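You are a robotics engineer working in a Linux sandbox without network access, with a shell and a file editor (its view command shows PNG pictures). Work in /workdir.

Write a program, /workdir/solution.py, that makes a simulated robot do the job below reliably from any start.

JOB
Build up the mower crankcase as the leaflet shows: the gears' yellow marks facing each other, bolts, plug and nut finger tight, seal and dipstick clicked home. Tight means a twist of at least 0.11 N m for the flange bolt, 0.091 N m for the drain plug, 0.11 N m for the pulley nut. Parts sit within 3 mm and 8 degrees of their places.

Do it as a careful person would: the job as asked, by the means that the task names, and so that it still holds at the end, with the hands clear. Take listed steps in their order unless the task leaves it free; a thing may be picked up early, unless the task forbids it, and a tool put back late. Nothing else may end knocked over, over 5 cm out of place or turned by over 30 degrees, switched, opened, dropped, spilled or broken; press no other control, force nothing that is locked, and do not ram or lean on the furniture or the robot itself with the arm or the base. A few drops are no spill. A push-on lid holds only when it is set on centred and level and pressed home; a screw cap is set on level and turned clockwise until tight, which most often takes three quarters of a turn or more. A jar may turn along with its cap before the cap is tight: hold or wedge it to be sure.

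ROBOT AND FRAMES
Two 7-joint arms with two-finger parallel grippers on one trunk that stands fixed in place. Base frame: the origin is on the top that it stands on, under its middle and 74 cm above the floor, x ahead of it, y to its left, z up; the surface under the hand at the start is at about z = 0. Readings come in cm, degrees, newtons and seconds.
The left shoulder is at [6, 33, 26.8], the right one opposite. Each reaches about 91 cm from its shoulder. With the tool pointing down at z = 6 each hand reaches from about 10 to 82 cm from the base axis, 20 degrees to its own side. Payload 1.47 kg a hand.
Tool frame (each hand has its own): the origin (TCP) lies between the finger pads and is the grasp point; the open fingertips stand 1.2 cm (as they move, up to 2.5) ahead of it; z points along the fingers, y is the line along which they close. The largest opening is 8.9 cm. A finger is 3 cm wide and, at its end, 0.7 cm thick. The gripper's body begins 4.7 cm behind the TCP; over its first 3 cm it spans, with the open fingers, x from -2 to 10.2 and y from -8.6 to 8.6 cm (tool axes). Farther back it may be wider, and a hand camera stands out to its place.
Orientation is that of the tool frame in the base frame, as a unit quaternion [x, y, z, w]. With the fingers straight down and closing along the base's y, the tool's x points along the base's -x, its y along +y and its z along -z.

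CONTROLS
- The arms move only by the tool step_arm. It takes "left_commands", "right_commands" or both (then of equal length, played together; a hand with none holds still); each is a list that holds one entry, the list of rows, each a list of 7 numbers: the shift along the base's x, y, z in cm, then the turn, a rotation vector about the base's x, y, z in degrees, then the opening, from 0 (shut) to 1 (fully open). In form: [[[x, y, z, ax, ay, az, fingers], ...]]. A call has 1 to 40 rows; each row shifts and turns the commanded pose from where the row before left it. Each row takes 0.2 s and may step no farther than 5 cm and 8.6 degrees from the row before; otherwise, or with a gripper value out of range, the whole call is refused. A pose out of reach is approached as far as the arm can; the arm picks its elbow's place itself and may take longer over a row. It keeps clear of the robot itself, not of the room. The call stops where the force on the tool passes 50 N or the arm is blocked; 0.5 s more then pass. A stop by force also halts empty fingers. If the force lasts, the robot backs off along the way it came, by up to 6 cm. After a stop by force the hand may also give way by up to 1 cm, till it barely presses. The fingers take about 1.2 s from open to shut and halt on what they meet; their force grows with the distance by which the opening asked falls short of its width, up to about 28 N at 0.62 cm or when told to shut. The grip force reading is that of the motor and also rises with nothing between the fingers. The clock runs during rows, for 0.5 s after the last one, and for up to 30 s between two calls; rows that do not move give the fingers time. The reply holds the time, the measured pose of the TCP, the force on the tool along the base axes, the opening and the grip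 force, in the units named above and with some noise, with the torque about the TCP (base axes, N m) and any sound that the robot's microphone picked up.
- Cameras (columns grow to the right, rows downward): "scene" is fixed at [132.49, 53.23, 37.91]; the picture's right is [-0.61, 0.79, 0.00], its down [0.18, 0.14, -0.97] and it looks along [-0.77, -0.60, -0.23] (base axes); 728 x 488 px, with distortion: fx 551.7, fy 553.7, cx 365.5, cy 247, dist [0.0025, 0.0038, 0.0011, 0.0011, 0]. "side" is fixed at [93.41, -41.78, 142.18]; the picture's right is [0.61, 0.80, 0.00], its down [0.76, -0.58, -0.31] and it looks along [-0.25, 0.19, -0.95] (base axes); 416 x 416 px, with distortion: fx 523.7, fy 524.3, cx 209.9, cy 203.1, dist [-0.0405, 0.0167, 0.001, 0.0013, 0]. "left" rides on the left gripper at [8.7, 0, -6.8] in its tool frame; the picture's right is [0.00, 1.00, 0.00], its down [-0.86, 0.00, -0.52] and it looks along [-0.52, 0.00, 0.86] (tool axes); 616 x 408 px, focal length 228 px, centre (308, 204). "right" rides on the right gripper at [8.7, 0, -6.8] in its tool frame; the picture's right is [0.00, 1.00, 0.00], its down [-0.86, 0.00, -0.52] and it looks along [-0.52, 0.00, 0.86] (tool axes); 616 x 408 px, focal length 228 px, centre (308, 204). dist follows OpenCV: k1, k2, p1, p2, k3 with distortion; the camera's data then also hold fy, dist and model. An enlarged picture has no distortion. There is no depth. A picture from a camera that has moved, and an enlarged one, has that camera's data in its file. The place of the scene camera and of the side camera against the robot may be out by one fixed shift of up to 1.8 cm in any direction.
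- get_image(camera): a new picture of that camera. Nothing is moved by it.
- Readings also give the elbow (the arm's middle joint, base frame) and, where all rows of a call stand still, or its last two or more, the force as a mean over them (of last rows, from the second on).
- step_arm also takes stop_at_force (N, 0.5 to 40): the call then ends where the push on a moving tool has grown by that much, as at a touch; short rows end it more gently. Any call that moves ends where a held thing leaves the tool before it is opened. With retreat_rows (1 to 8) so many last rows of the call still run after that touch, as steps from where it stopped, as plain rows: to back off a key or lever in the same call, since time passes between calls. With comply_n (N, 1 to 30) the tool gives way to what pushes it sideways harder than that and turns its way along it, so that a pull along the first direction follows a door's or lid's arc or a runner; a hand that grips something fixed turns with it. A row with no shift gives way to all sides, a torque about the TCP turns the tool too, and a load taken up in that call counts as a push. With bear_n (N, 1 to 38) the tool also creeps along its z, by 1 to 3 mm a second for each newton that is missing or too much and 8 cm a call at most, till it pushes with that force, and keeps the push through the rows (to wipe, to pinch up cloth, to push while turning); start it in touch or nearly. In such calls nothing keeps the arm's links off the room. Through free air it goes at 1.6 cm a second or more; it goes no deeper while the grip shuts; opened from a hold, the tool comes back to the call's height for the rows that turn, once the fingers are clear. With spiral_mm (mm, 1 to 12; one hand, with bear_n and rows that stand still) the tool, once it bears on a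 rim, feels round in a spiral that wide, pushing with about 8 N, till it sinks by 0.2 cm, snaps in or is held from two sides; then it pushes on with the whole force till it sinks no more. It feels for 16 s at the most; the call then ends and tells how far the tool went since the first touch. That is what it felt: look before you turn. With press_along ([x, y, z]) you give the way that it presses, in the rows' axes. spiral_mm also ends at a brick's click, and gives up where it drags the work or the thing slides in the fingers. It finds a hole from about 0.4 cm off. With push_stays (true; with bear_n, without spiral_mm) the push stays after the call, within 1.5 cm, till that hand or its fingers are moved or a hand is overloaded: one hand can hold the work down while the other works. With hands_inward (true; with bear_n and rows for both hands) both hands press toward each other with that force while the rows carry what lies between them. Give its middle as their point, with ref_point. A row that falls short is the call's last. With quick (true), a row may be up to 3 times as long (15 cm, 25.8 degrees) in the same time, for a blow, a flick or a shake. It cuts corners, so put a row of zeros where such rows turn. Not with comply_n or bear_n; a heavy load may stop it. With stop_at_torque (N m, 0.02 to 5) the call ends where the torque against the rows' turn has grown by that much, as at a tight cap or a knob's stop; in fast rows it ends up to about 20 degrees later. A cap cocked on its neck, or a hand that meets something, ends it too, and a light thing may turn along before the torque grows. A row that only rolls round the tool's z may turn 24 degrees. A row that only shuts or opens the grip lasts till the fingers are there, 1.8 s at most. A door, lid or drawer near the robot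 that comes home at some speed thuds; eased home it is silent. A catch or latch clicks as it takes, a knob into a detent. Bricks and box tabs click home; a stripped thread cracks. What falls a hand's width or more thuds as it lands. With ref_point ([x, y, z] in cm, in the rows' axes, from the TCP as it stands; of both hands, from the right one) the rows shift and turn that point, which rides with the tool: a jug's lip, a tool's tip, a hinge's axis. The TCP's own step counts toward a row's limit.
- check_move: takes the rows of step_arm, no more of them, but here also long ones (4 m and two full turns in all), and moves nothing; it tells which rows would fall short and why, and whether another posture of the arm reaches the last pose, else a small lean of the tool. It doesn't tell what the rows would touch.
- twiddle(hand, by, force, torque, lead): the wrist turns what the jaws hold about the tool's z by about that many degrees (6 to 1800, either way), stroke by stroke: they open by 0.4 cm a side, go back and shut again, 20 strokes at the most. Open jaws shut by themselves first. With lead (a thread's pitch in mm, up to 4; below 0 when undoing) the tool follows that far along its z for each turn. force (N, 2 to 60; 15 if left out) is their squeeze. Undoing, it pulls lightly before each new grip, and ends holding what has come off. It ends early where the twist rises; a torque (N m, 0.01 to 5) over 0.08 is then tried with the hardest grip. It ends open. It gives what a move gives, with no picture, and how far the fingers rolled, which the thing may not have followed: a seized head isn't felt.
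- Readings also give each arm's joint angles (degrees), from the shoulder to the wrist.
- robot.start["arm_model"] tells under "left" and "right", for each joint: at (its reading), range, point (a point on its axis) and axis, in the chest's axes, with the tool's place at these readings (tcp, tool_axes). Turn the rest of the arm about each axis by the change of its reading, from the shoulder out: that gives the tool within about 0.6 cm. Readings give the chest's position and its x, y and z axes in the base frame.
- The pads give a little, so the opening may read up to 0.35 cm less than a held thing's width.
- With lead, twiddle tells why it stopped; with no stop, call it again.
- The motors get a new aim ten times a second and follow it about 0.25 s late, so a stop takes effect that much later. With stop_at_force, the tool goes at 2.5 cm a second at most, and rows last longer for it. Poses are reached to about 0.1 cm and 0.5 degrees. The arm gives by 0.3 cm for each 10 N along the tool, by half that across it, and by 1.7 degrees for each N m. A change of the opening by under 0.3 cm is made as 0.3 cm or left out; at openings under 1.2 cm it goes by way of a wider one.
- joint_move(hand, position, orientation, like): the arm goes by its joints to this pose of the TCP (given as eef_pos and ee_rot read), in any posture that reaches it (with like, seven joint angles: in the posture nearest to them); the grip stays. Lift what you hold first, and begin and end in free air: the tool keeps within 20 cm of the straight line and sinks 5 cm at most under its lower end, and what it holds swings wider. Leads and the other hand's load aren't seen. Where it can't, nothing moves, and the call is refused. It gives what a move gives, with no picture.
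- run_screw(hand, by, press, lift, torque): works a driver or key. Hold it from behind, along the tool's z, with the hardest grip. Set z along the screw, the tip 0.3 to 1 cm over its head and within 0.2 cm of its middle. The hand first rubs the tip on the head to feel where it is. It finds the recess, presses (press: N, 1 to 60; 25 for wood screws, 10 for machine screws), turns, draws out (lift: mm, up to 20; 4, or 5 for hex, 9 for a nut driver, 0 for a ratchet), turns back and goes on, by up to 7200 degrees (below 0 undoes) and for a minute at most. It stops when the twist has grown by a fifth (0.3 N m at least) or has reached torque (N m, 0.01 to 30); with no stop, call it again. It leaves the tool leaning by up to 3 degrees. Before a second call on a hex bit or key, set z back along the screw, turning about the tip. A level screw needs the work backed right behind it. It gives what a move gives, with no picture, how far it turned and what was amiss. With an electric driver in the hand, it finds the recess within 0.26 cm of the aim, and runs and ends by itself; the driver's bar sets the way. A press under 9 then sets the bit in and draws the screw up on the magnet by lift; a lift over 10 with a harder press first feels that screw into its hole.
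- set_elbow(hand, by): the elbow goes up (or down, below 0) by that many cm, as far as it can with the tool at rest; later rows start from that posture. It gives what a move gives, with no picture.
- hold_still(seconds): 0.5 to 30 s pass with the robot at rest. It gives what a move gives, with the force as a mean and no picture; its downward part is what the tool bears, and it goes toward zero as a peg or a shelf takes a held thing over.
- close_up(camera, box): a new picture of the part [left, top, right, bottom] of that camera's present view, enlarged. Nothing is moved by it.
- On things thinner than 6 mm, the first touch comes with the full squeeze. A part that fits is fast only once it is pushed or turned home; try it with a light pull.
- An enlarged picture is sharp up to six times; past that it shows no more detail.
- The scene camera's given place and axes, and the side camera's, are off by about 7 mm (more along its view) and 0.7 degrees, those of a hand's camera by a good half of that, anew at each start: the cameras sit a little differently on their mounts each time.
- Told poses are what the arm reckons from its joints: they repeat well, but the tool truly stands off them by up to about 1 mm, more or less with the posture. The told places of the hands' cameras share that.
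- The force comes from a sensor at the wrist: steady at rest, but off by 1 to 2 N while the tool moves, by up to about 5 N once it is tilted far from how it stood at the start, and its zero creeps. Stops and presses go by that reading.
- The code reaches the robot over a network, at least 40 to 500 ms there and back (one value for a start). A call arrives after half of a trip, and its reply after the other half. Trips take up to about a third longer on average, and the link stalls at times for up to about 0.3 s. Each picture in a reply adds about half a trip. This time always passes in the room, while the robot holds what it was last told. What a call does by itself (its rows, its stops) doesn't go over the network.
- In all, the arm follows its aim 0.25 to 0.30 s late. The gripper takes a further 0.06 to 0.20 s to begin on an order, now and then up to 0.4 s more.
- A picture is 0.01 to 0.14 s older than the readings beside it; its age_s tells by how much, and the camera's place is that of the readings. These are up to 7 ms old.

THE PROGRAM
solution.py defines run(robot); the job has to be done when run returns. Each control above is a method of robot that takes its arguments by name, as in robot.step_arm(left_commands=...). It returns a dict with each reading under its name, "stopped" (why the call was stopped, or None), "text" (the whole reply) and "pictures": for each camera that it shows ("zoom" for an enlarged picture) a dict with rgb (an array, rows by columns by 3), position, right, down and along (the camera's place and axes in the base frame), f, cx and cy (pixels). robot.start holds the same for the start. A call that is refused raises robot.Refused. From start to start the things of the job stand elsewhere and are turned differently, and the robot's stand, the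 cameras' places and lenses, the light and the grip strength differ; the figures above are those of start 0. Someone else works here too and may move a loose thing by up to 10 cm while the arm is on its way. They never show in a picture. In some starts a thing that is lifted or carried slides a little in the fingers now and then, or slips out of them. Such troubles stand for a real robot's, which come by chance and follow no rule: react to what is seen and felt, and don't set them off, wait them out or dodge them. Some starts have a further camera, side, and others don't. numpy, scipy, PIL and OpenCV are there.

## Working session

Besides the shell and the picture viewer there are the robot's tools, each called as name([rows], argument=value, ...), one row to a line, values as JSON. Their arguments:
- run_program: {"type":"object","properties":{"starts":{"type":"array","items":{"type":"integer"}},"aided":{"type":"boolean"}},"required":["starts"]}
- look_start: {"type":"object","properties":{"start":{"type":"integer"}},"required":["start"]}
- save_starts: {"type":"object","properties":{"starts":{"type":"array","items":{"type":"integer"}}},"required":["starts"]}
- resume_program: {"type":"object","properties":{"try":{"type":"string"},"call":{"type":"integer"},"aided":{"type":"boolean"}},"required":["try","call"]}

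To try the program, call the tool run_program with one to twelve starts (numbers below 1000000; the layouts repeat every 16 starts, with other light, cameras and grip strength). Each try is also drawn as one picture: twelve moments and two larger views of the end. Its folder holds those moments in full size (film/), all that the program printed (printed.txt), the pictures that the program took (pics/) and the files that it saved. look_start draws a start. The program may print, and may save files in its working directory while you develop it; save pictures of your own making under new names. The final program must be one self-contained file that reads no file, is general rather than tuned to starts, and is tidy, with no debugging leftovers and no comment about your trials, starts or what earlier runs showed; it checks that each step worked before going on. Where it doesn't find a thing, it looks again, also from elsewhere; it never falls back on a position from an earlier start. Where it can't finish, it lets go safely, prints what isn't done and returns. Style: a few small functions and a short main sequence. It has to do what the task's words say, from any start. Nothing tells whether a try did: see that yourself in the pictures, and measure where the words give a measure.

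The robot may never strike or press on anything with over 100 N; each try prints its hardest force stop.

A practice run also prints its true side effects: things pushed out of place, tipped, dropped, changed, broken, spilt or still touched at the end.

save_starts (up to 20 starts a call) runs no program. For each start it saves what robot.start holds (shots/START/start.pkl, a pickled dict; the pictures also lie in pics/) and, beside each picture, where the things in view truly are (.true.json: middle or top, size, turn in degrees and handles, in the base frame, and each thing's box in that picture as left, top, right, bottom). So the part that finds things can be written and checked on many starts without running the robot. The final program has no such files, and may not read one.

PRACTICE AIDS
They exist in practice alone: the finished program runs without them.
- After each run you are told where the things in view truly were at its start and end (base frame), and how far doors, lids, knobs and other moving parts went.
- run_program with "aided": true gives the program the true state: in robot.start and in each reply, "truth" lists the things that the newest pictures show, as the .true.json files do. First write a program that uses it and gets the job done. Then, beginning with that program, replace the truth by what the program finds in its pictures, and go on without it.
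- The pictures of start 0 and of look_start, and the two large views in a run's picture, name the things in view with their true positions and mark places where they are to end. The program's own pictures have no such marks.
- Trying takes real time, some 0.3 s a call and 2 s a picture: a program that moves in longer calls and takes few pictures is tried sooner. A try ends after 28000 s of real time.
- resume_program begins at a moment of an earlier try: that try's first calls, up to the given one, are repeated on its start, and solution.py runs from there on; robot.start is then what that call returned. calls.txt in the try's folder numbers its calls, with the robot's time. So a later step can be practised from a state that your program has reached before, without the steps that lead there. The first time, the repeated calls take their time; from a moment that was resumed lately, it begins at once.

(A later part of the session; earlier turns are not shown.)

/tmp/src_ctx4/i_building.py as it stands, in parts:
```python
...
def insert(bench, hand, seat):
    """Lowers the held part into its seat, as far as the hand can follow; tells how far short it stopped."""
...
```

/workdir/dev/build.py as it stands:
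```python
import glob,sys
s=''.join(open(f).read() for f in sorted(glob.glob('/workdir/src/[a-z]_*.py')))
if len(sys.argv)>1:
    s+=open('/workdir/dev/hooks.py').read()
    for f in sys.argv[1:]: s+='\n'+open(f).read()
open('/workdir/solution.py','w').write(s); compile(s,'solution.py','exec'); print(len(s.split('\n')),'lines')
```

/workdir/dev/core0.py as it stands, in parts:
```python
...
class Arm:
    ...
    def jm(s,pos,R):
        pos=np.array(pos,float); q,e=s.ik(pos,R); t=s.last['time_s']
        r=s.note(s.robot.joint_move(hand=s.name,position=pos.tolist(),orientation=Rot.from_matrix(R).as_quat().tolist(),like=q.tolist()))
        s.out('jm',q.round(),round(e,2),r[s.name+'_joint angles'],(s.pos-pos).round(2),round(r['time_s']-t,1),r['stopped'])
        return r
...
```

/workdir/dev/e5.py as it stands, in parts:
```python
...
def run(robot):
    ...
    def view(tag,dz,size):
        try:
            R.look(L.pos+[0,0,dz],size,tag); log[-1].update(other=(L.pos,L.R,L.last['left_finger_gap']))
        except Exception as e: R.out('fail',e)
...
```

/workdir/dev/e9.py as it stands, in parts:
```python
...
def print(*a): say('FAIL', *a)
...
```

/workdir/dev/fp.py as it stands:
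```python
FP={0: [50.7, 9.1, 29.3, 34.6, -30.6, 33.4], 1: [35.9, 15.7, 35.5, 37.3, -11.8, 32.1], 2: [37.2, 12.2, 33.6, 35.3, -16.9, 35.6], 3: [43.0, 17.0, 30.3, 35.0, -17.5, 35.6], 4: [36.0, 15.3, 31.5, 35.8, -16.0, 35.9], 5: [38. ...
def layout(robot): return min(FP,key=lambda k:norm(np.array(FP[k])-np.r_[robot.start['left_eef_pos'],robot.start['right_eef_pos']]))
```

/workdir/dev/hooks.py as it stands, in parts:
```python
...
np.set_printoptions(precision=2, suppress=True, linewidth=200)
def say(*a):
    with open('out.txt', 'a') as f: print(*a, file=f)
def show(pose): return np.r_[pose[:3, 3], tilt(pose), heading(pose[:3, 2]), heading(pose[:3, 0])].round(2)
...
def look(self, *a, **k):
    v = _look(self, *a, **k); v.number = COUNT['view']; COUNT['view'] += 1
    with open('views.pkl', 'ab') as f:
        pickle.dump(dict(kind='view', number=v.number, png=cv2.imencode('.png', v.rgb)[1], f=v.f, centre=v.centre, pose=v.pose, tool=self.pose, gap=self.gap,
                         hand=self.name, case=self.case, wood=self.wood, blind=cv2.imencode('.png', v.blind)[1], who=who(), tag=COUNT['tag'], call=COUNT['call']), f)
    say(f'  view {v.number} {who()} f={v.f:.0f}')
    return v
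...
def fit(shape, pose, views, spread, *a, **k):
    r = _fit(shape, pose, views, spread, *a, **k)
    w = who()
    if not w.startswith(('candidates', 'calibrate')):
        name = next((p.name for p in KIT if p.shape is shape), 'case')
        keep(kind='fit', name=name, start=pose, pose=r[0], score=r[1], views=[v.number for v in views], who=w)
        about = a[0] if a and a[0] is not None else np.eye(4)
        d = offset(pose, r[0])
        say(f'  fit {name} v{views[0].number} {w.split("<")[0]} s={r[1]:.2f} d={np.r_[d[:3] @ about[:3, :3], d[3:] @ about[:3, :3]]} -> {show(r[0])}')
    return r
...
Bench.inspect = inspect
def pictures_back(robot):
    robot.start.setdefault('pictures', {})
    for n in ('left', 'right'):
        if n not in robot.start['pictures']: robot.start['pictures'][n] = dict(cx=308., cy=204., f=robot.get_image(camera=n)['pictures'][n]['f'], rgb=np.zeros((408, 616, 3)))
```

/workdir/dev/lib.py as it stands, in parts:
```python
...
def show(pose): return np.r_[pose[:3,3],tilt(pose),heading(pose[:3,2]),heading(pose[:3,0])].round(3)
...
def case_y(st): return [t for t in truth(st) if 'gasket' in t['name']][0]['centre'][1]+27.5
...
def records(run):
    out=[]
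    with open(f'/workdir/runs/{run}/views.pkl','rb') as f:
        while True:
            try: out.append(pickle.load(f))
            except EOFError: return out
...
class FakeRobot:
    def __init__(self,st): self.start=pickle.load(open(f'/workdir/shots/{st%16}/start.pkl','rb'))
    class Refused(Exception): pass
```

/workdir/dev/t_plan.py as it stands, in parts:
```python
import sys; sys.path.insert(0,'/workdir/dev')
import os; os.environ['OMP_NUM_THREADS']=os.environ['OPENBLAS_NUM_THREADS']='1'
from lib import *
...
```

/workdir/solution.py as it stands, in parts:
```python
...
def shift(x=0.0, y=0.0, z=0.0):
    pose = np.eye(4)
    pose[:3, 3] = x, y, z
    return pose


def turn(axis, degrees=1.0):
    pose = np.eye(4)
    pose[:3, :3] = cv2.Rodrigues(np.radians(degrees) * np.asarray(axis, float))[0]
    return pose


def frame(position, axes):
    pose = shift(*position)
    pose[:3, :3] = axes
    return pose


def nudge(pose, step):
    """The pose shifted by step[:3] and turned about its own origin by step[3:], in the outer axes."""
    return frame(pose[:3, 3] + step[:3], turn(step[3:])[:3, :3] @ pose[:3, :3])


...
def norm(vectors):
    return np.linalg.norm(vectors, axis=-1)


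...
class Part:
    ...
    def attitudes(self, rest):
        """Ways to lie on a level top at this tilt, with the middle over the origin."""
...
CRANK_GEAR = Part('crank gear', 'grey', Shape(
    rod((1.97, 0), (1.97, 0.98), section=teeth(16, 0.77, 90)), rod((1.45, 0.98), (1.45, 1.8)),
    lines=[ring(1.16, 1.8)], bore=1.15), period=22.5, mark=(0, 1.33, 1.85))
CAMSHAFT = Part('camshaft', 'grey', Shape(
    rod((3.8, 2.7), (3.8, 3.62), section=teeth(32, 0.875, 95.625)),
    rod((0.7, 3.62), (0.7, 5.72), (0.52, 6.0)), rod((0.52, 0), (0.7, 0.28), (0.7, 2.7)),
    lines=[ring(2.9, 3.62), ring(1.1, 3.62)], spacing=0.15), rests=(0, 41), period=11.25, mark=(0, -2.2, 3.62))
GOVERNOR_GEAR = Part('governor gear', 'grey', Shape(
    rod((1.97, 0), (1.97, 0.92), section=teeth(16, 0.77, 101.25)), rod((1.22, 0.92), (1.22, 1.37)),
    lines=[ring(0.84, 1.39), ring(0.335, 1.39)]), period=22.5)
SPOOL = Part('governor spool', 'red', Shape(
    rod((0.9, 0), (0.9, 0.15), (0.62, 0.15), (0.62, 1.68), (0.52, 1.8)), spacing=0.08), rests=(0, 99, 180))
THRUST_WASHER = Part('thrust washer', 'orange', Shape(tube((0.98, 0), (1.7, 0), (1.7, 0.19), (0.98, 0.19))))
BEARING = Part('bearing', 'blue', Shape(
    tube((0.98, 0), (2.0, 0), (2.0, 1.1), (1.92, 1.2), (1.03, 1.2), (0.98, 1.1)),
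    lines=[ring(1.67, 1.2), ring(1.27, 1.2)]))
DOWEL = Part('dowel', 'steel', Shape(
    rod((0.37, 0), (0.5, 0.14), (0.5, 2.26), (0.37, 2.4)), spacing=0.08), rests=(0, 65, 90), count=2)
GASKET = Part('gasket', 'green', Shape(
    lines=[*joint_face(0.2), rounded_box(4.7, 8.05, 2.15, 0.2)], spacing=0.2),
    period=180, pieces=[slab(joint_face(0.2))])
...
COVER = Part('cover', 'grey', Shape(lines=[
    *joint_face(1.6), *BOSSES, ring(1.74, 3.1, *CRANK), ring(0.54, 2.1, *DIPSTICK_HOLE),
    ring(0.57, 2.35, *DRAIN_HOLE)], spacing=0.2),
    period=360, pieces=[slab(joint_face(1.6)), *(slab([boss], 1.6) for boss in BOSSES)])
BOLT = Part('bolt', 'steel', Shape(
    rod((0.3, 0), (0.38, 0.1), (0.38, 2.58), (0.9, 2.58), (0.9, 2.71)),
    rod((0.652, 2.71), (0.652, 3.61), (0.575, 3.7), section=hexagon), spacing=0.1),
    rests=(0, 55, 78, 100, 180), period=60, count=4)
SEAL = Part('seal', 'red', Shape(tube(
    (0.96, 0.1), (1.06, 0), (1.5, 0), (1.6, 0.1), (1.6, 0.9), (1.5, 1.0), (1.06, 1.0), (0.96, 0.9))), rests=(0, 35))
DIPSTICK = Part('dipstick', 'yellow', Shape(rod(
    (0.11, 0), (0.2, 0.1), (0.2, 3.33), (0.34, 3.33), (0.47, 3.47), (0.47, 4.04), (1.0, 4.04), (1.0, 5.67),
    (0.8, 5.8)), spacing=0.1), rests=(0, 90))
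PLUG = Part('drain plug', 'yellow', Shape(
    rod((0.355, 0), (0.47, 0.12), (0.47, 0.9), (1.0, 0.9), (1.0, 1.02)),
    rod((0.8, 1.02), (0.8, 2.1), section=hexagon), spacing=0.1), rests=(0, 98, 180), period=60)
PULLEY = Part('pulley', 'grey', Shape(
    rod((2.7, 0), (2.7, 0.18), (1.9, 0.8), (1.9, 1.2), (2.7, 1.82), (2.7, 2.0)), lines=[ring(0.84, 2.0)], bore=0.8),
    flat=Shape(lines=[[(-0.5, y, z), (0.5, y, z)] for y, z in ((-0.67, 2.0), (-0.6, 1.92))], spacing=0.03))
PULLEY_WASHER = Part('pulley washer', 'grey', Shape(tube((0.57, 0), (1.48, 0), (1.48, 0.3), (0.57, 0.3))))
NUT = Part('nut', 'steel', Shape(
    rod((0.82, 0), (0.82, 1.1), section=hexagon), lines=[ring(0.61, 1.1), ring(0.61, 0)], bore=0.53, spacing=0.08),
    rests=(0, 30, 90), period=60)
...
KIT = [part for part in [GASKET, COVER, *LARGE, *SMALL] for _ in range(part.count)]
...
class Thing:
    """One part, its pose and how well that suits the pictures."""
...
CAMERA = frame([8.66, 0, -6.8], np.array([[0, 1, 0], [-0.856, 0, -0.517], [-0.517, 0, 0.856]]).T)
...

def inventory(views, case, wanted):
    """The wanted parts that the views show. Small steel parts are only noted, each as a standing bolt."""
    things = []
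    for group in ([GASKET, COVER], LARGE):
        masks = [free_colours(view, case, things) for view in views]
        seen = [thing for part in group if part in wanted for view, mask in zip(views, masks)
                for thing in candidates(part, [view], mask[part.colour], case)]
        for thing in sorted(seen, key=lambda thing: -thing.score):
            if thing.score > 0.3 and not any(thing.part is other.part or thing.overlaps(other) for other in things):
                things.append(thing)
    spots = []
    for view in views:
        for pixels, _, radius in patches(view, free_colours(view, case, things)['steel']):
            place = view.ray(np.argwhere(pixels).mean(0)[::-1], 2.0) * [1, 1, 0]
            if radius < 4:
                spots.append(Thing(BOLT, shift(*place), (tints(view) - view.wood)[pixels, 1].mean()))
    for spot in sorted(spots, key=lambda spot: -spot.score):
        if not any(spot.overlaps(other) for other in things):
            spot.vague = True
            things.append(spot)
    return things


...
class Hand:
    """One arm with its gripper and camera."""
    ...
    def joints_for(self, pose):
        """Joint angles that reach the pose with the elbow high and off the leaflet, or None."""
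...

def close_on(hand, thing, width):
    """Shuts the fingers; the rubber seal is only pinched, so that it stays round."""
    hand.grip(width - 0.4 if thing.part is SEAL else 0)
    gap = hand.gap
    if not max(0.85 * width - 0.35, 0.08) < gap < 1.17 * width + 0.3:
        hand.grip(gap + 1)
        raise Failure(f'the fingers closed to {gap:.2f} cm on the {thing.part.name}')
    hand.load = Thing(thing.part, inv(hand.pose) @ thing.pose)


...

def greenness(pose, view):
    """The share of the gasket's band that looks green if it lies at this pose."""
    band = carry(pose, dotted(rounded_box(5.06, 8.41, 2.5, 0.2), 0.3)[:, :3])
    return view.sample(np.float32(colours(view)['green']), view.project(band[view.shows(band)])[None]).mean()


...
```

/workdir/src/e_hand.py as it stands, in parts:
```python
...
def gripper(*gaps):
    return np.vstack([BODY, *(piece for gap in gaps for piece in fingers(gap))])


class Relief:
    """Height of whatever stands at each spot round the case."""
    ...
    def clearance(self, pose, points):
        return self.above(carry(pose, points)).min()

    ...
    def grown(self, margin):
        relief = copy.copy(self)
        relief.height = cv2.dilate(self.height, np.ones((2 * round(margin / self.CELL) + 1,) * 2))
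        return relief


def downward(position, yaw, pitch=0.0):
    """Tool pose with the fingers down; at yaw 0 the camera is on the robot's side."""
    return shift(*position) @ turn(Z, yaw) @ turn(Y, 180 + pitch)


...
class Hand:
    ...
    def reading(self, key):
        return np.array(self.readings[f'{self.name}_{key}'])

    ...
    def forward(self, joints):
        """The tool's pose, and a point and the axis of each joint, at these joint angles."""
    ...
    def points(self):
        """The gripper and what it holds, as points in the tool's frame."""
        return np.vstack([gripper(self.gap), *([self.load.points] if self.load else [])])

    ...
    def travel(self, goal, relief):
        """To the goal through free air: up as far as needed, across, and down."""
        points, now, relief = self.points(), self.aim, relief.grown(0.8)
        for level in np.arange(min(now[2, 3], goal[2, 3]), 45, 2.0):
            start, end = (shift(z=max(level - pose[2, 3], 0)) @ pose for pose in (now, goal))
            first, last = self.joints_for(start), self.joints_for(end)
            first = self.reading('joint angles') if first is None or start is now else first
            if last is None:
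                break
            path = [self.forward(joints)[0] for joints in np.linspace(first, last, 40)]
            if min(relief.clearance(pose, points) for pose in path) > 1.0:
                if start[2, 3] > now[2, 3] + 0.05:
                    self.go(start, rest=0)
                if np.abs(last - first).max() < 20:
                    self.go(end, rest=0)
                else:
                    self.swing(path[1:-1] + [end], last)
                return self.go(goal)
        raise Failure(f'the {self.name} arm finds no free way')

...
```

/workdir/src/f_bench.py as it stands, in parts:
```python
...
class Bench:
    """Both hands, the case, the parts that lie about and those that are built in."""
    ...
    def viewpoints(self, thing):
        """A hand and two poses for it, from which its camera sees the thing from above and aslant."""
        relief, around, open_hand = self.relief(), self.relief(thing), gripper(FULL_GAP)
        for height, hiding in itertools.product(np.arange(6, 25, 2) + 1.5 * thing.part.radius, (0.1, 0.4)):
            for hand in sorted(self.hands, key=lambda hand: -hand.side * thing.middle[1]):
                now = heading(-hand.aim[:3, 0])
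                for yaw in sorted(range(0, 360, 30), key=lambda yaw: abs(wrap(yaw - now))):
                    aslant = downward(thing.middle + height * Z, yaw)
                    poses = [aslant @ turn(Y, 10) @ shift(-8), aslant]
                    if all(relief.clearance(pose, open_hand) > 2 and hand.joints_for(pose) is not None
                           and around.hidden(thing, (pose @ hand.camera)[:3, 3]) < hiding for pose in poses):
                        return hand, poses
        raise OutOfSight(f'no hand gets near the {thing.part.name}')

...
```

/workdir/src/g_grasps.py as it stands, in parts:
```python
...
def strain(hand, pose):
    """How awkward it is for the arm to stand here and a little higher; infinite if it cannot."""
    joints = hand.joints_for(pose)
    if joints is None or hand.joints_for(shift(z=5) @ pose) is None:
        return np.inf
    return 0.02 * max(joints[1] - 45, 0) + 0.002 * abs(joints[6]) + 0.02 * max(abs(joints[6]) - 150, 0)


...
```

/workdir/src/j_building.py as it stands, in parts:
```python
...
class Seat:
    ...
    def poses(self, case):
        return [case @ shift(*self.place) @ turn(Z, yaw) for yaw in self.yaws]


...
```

```bash
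cd /workdir; sed -i "s/^def say(\*a):/_print = print\ndef say(*a):/; s/as f: print(\*a, file=f)/as f: _print(*a, file=f)/" dev/hooks.py; sed -i '/^_print = print/d' dev/e9.py
cat > dev/mock.py <<'E'
"""runs solution.py against a kinematic mock with vision stubbed out"""
import os, sys, pickle, time
os.environ['OMP_NUM_THREADS']=os.environ['OPENBLAS_NUM_THREADS']='1'
sys.path.insert(0,'/workdir/dev')
st=int(sys.argv[1]); import lib
rec=lib.records(sys.argv[2]) if len(sys.argv)>2 else None
os.makedirs('/workdir/runs/mock',exist_ok=True); os.chdir('/workdir/runs/mock')
for f in ('out.txt','views.pkl'):
    if os.path.exists(f): os.remove(f)
G={}; exec(compile(open('/workdir/solution.py').read(),'solution.py','exec'),G); globals().update({k:v for k,v in G.items() if not k.startswith('__')})
c=lib.case_y(st%16); K=shift(49.5,c); PARTS={p.name:p for p in KIT}
if rec: LOOSE=[r for r in rec if r['kind']=='state'][0]['things'][0]
else:
    up=lambda p,x,y:(p.name,shift(49.5+x,c+y,1),.6,False)
    ly=lambda p,x,y,r,a:(p.name,shift(49.5+x,c+y,1)@turn(Z,a)@next(p.attitudes(r)),.6,False)
    LOOSE=[up(CRANK_GEAR,12,-30),up(CAMSHAFT,5,-22),up(GOVERNOR_GEAR,12,-14),up(SPOOL,0,-30),up(THRUST_WASHER,0,-16),up(BEARING,4,-34),ly(DOWEL,10,-19,90,30),up(DOWEL,10,-7),
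      (GASKET.name,shift(41.5,c-27.5,2),.6,False),up(COVER,-8,27),ly(BOLT,0,16,78,0),ly(BOLT,0,22,78,120),ly(BOLT,10,28,78,200),up(BOLT,10,35),up(SEAL,0,35),ly(DIPSTICK,-8,14,90,90),ly(PLUG,4,28,180,0),up(PULLEY,6,22),up(PULLEY_WASHER,0,38),up(NUT,5,38)]
class Robot:
    class Refused(Exception): pass
    def __init__(s):
        s.start=pickle.load(open(f'/workdir/shots/{st%16}/start.pkl','rb')); s.r={k:v for k,v in s.start.items() if k!='pictures'}
        s.h={n:Hand(s,n,s.r) for n in ('left','right')}; s.width=1; s.t=0
    def put(s,n,T):
        s.r[n+'_eef_pos']=T[:3,3].round(2).tolist(); s.r[n+'_ee_rot']=Rotation.from_matrix(T[:3,:3]).as_quat().tolist()
    def out(s,text='',**k): s.r['time_s']=s.t; return {**s.r,'stopped':None,'text':text,'pictures':{},**k}
    def step_arm(s,left_commands=None,right_commands=None,**o):
        for n,C in (('left',left_commands),('right',right_commands)):
            if C:
                T=s.h[n].pose; assert 1<=len(C[0])<=40
                for r in C[0]:
                    assert norm(np.array(r[:3]))<=5 and norm(np.array(r[3:6]))<=8.6 and 0<=r[6]<=1,r
                    T=nudge(T,np.array(r[:6]))
                s.put(n,T); g=r[6]*8.88; s.r[n+'_finger_gap']=g if g>0 else s.width; s.t+=.2*len(C[0])+1
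                j=s.h[n].joints_for(T)
                if j is not None: s.r[n+'_joint angles']=j.tolist()
        return s.out()
    def joint_move(s,hand,position,orientation,like=None):
        s.put(hand,frame(position,Rotation.from_quat(orientation).as_matrix())); s.r[hand+'_joint angles']=like; s.t+=4; return s.out()
    def twiddle(s,**k): s.t+=40; return s.out('the twist at the wrist rose to the torque asked for')
    def hold_still(s,**k): return s.out()
    def get_image(s,camera): return s.out(pictures={camera:s.start['pictures'][camera]})
    def close_up(s,camera,box): assert box[2]>box[0] and box[3]>box[1]; return s.out(pictures={'zoom':dict(s.start['pictures'][camera],rgb=s.start['pictures'][camera]['rgb'][::2,::2].copy())})
R=Robot()
G['_fit' if '_fit' in G else 'fit']=lambda shape,pose,*a,**k:(pose,.6)
G['scan']=lambda *a:[K]; G['calibrate']=lambda v,k:(CAMERA,K,.3); G['orient']=lambda p,T,v:T; G['greenness']=lambda *a:1
G['inventory']=lambda v,k,w:[Thing(PARTS[n],T,s) for n,T,s,_ in LOOSE]
G['candidates']=lambda part,v,m,k,*likely:[Thing(part,T,.6) for T in likely]
G['Bench'].survey=lambda b:setattr(b,'loose',b.loose or G['inventory'](0,0,0))
_c=G['close_on']
def close_on(hand,thing,width,*a): R.width=width-.1; return _c(hand,thing,width,*a)
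G['close_on']=close_on
t=time.process_time(); G['run'](R); print('cpu',time.process_time()-t,'robot s',R.t)
E
python3 dev/build.py dev/fp.py dev/e9.py; timeout 550 python3 dev/mock.py 3; grep -n -A12 -E "GAVE UP|Traceback" runs/mock/out.txt | head -60; grep -E "^STEP|^FAIL" runs/mock/out.txt
```

```text
1691 lines
bad [0, 1, 2, 3] last 3
49:GAVE UP Traceback (most recent call last):
50-  File "solution.py", line 1683, in run
51-    try: install(b, seat)
52-         ~~~~~~~^^^^^^^^^
53-  File "solution.py", line 1561, in install
54-    deliver(bench, seat)
55-    ~~~~~~~^^^^^^^^^^^^^
56-  File "solution.py", line 1469, in deliver
57-    hand = fetch(bench, seat) or fetch(bench, seat)
58-           ~~~~~^^^^^^^^^^^^^
59-  File "solution.py", line 1282, in fetch
60-    thing = bench.find(seat.part)
61-  File "solution.py", line 1029, in find
--
85:GAVE UP Traceback (most recent call last):
86-  File "solution.py", line 1683, in run
87-    try: install(b, seat)
88-         ~~~~~~~^^^^^^^^^
89-  File "solution.py", line 1561, in install
90-    deliver(bench, seat)
91-    ~~~~~~~^^^^^^^^^^^^^
92-  File "solution.py", line 1469, in deliver
93-    hand = fetch(bench, seat) or fetch(bench, seat)
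94-           ~~~~~^^^^^^^^^^^^^
95-  File "solution.py", line 1282, in fetch
96-    thing = bench.find(seat.part)
97-  File "solution.py", line 1029, in find
--
122:GAVE UP Traceback (most recent call last):
123-  File "solution.py", line 1683, in run
124-    try: install(b, seat)
125-         ~~~~~~~^^^^^^^^^
126-  File "solution.py", line 1561, in install
127-    deliver(bench, seat)
128-    ~~~~~~~^^^^^^^^^^^^^
129-  File "solution.py", line 1469, in deliver
130-    hand = fetch(bench, seat) or fetch(bench, seat)
131-           ~~~~~^^^^^^^^^^^^^
132-  File "solution.py", line 1282, in fetch
133-    thing = bench.find(seat.part)
134-  File "solution.py", line 1029, in find
--
158:GAVE UP Traceback (most recent call last):
159-  File "solution.py", line 1683, in run
160-    try: install(b, seat)
161-         ~~~~~~~^^^^^^^^^
162-  File "solution.py", line 1561, in install
163-    deliver(bench, seat)
164-    ~~~~~~~^^^^^^^^^^^^^
165-  File "solution.py", line 1469, in deliver
166-    hand = fetch(bench, seat) or fetch(bench, seat)
167-           ~~~~~^^^^^^^^^^^^^
168-  File "solution.py", line 1282, in fetch
169-    thing = bench.find(seat.part)
170-  File "solution.py", line 1029, in find
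STEP 0 crank gear call 28 t 53.99999999999999
STEP 1 camshaft call 35 t 67.0
STEP 2 governor gear call 42 t 80.00000000000001
STEP 3 governor spool call 50 t 92.00000000000003
FAIL cpu 0.9191709599999999 robot s 108.20000000000005
```

```bash
cd /workdir; sed -n 60,80p runs/mock/out.txt
```

```text
    thing = bench.find(seat.part)
  File "solution.py", line 1029, in find
    found = self.inspect(max(likely, key=lambda thing: thing.score))
  File "solution.py", line 1644, in inspect
    r = _inspect(self, thing)
  File "solution.py", line 1012, in inspect
    masks = free_colours(views[0], self.case, [other for other in self.loose if other.part not in SMALL])
  File "solution.py", line 607, in free_colours
    masks = {name: mask & free for name, mask in colours(view).items()}
                                                 ~~~~~~~^^^^^^
  File "solution.py", line 503, in colours
    tint = tints(view) - view.wood
           ~~~~~~~~~~~~^~~~~~~~~~~
TypeError: unsupported operand type(s) for -: 'float' and 'NoneType'

  #35 t=67 r step_arm[6]  recover p=[ 61.5  -25.    14.86] f=[0. 0. 0.] g=8.88 
STEP 1 camshaft call 35 t 67.0
  #36 t=71 r joint_move  swing<travel<bring<regard<inspect p=[ 46.62 -17.    14.31] f=[0. 0. 0.] g=8.88 
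  #37 t=72 r step_arm[2]  go<go<travel p=[ 46.62 -17.    14.31] f=[0. 0. 0.] g=8.88 
     off [-0.  0. -0.  0.  0.  0.]
  view 10 regard<inspect<inspect<find<fetch f=228
```

```bash
cd /workdir; sed -i "s/^G\['Bench'\].survey=.*/def _s(b):\n    b.loose=b.loose or G['inventory'](0,0,0)\n    for h in b.hands: h.wood=np.zeros(2,'f4')\nG['Bench'].survey=_s/" dev/mock.py;  timeout 550 python3 dev/mock.py 3; grep -B4 -E "^[A-Za-z]*Error" runs/mock/out.txt | head -60; grep -E "^STEP|^FAIL|^GAVE" runs/mock/out.txt | uniq -c
```

```text
bad [7] last 19
      1 STEP 0 crank gear call 28 t 53.99999999999999
      1 STEP 1 camshaft call 63 t 114.80000000000003
      1 STEP 2 governor gear call 99 t 178.40000000000003
      1 STEP 3 governor spool call 133 t 234.80000000000007
      1 STEP 4 thrust washer call 166 t 288.20000000000005
      1 STEP 5 bearing call 201 t 350.1999999999999
      1 STEP 6 dowel call 239 t 416.5999999999996
      1 STEP 7 dowel call 289 t 496.3999999999993
      1 FAIL the left arm finds no free way; trying again
      9 FAIL the dowel is nowhere to be seen; trying again
      1 GAVE UP the dowel could not be built in
      1 STEP 8 gasket call 291 t 500.7999999999993
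      1 STEP 9 cover call 330 t 582.3999999999991
      1 STEP 10 bolt call 362 t 636.599999999999
      1 STEP 11 bolt call 413 t 762.199999999999
      1 STEP 12 bolt call 460 t 879.199999999999
      1 STEP 13 bolt call 510 t 1000.3999999999991
      1 STEP 14 seal call 543 t 1092.3999999999994
      1 STEP 15 dipstick call 589 t 1170.8000000000006
      1 STEP 16 drain plug call 650 t 1277.800000000002
      1 STEP 17 pulley call 701 t 1401.6000000000035
      1 STEP 18 pulley washer call 733 t 1452.000000000004
      1 STEP 19 nut call 764 t 1502.600000000005
      1 FAIL cpu 35.269455312 robot s 1596.2000000000057
```

```bash
cd /workdir; python3 dev/log.py mock 6 7 -v -t -w170 | tail -42 | head -36
```

```text
 #257 t=451 r [2] go<go p=[44.5 -15. 15.] f=[0. 0. 0.] g=0.9 
 #258 t=452 l [1] grip<pass_on p=[44. 48. 30.] f=[0. 0. 0.] g=3.0 
 #259 t=456 l joint_move swing<travel p=[44.5 -4.03 24.35] f=[0. 0. 0.] g=3.0 
 #260 t=458 l [2] go<go p=[44.5 -4.03 24.35] f=[0. 0. 0.] g=3.0 
 #262 t=460 l [5] go<go p=[44.5 -8.58 19.03] f=[0. 0. 0.] g=3.0 
 #264 t=461 l [2] go<go p=[44.5 -9.23 18.27] f=[0. 0. 0.] g=3.0 
 #265 t=463 l [6]  feel<reach_for p=[44.5 -10.53 16.74] f=[0. 0. 0.] g=3.0 
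 #266 t=465 l [1] grip<close_on p=[44.5 -10.53 16.74] f=[0. 0. 0.] g=0.9 
 #267 t=466 r [1] grip<release p=[44.5 -15. 15.] f=[0. 0. 0.] g=2.7 
 #268 t=468 r [7] go<go p=[44.5 -20.85 21.84] f=[0. 0. 0.] g=2.7 
 #269 t=470 l [2] go<go p=[44.5 -8.58 19.02] f=[0. 0. 0.] g=0.9 
 #271 t=474 r joint_move swing<travel p=[44. -48. 30.] f=[0. 0. 0.] g=2.7 
 #272 t=475 r [2] go<go p=[44. -48. 30.] f=[0. 0. 0.] g=2.7 
 #273 t=476 l [1] go<go p=[44.5 -8.58 22.51] f=[0. 0. 0.] g=0.9 
 #274 t=480 l joint_move swing<travel p=[43.45 1. 22.51] f=[0. 0. 0.] g=0.9 
 #275 t=482 l [4] go<go p=[43.45 1. 14.51] f=[0. 0. 0.] g=0.9 
 #278 t=483 l [2]  feel<line_up p=[43.45 1. 14.21] f=[0. 0. 0.] g=0.9 
 #279 t=485 l [2]  feel<line_up p=[43.45 1. 13.86] f=[0. 0. 0.] g=0.9 
 LOWER from [43.45 1. 9.73 0. 70.84 -0.] to 8.3
 #280 t=488 l [9] {'stop_at_force': 5} feel<sink p=[43.45 1. 12.28] f=[0. 0. 0.] g=0.9 
 LOWERED True [43.45 1. 8.15 0. 70.84 -0.]
 #282 t=489 l [1] grip<release p=[43.45 1. 12.28] f=[0. 0. 0.] g=1.6 
 #283 t=490 l [3] go<go p=[43.45 1. 16.28] f=[0. 0. 0.] g=1.6 
 #284 t=492 l [3] go<go p=[35.57 1. 14.86] f=[0. 0. 0.] g=1.6 
 #285 t=493 l [2] go<go p=[35.57 1. 14.86] f=[0. 0. 0.] g=1.6 
 #287 t=495 l [3] go<go p=[43.45 1. 16.25] f=[0. 0. 0.] g=1.6 
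 #288 t=496 l [2] go<go p=[43.45 1. 16.25] f=[0. 0. 0.] g=1.6 
 EXAMINE dowel (([0., 0., 0., 0., 0., 0.]), (0.6), np.True_)
STEP 7 dowel call 289 t 496.3999999999993
FAIL the left arm finds no free way; trying again
 #290 t=499 l [6] recover<install p=[43.45 1. 20.25] f=[0. 0. 0.] g=1.6 
FAIL the dowel is nowhere to be seen; trying again
 #291 t=501 l [6] recover<install p=[43.45 1. 24.25] f=[0. 0. 0.] g=1.6 
FAIL the dowel is nowhere to be seen; trying again
FAIL the dowel is nowhere to be seen; trying again
FAIL the dowel is nowhere to be seen; trying again
```

```bash
cd /workdir; cat > /tmp/t1.py <<'E'
import sys; sys.path.insert(0,'/workdir/dev')
import os; os.environ['OMP_NUM_THREADS']=os.environ['OPENBLAS_NUM_THREADS']='1'
from lib import *
np.set_printoptions(precision=2,suppress=True,linewidth=200)
S=[r for r in records('mock') if r['kind']=='state'][7]
b=Bench(FakeRobot(3)); b.case=S['case']; b.ground=Relief(b.case)
P={p.name:p for p in KIT}
b.loose,b.built=[[Thing(P[n],T,s) for n,T,s,_ in g] for g in S['things']]
h=b.hands[0]; now=S['hands'][0][3]; print(show(now), h.joints_for(now))
th=[t for t in b.loose if t.part is DOWEL][0]; print(th.middle); hand,poses=b.viewpoints(th); print(hand.name,[show(p) for p in poses])
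for goal in (downward((44,48,30),180),poses[0]):
  relief=b.relief().grown(.8); pts=gripper(1.6)
  for level in np.arange(16,45,4.):
    start,end=(shift(z=max(level-p[2,3],0))@p for p in (now,goal)); f,l=h.joints_for(start),h.joints_for(end)
    print(level,f,l, None if f is None or l is None else min(relief.clearance(h.forward(j)[0],pts) for j in np.linspace(f,l,40)))
E
python3 /tmp/t1.py
```

```text
[ 43.45   1.    16.25 180.   180.    -0.  ] [ 40.54   8.42   0.   117.96   0.01  53.62  40.53]
[59.5 -2.   2.2]
left [array([  66.32,    1.94,    9.56,  170.  , -150.  , -150.  ]), array([  59.5 ,   -2.  ,   10.95,  180.  ,   30.  , -150.  ])]
16.0 [ 40.54   8.42   0.   117.96   0.01  53.62  40.53] [-21.53 -13.71   0.   119.43   0.    74.27 -21.53] 2.102868983101704
20.0 [ 40.54   5.87   0.   114.66   0.01  59.48  40.53] [-21.53 -13.71   0.   119.43   0.    74.27 -21.53] 5.461035711897818
24.0 [ 40.54   3.93   0.   110.3    0.01  65.78  40.53] [-21.53 -13.71   0.   119.43   0.    74.27 -21.53] 10.466717425972028
28.0 [ 40.54   2.74   0.   105.13   0.    72.12  40.53] [-21.53 -13.71   0.   119.43   0.    74.27 -21.53] 14.015281132417478
32.0 [40.54  2.47  0.   98.92  0.   78.59 40.53] [-21.53 -13.79   0.   116.25   0.    77.54 -21.53] 17.700197086404785
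36.0 [40.54  3.23  0.   91.45  0.01 85.32 40.54] [-21.53 -13.3    0.   109.25   0.    84.05 -21.53] 21.709920288159644
40.0 [40.54  4.94  0.   82.71  0.01 92.35 40.54] [-21.53 -11.95   0.   101.32   0.    90.62 -21.53] 25.715229648885284
44.0 [ 40.54   8.     0.    71.97   0.01 100.03  40.54] [-21.53  -9.65   0.    92.25   0.    97.39 -21.53] 29.725349492732292
16.0 [ 40.54   8.42   0.   117.96   0.01  53.62  40.53] [  24.34   58.4     0.     38.79    8.12   88.67 -126.26] -0.29733962128515223
20.0 [ 40.54   5.87   0.   114.66   0.01  59.48  40.53] None None
24.0 [ 40.54   3.93   0.   110.3    0.01  65.78  40.53] None None
28.0 [ 40.54   2.74   0.   105.13   0.    72.12  40.53] None None
32.0 [40.54  2.47  0.   98.92  0.   78.59 40.53] None None
36.0 [40.54  3.23  0.   91.45  0.01 85.32 40.54] None None
40.0 [40.54  4.94  0.   82.71  0.01 92.35 40.54] None None
44.0 [ 40.54   8.     0.    71.97   0.01 100.03  40.54] None None
```

```bash
cd /workdir; python3 - <<'E'
import re
p='src/e_hand.py'; s=open(p).read()
old=s[s.index("        points, now, relief = self.points(), self.aim, relief.grown(0.8)"):s.index("            path = [self.forward(joints)[0]")]
new='''        points, now, relief = self.points(), self.aim, relief.grown(0.8)
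        ends = [(now, self.reading('joint angles')), (goal, self.joints_for(goal))]
        for level in np.arange(min(now[2, 3], goal[2, 3]), 45, 2.0) if ends[1][1] is not None else ():
            for k, pose in enumerate((now, goal)):
                raised = shift(z=max(level - pose[2, 3], 0)) @ pose
                joints = self.joints_for(raised)
                ends[k] = ends[k] if joints is None else (raised, joints)
            (start, first), (end, last) = ends
'''
s=s.replace(old,new); open(p,'w').write(s)
p='src/f_bench.py'; s=open(p).read()
s=s.replace("relief.clearance(pose, open_hand) > 2 and hand.joints_for(pose) is not None","relief.clearance(pose, open_hand) > 2 and strain(hand, pose) < np.inf"); open(p,'w').write(s)
E
python3 dev/build.py dev/fp.py dev/e9.py; for s in 3 0 1; do timeout 550 python3 dev/mock.py $s; grep -B4 -E "^[A-Za-z]*Error" runs/mock/out.txt | head -60; grep -E "^FAIL|^GAVE" runs/mock/out.txt | uniq -c; done
```

```text
1692 lines
bad [] last 19
      1 FAIL cpu 38.658137008999994 robot s 1643.0000000000061
bad [] last 19
      1 FAIL cpu 40.229508478 robot s 1662.2000000000073
bad [] last 19
      1 FAIL cpu 41.375660238 robot s 1710.4000000000062
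```

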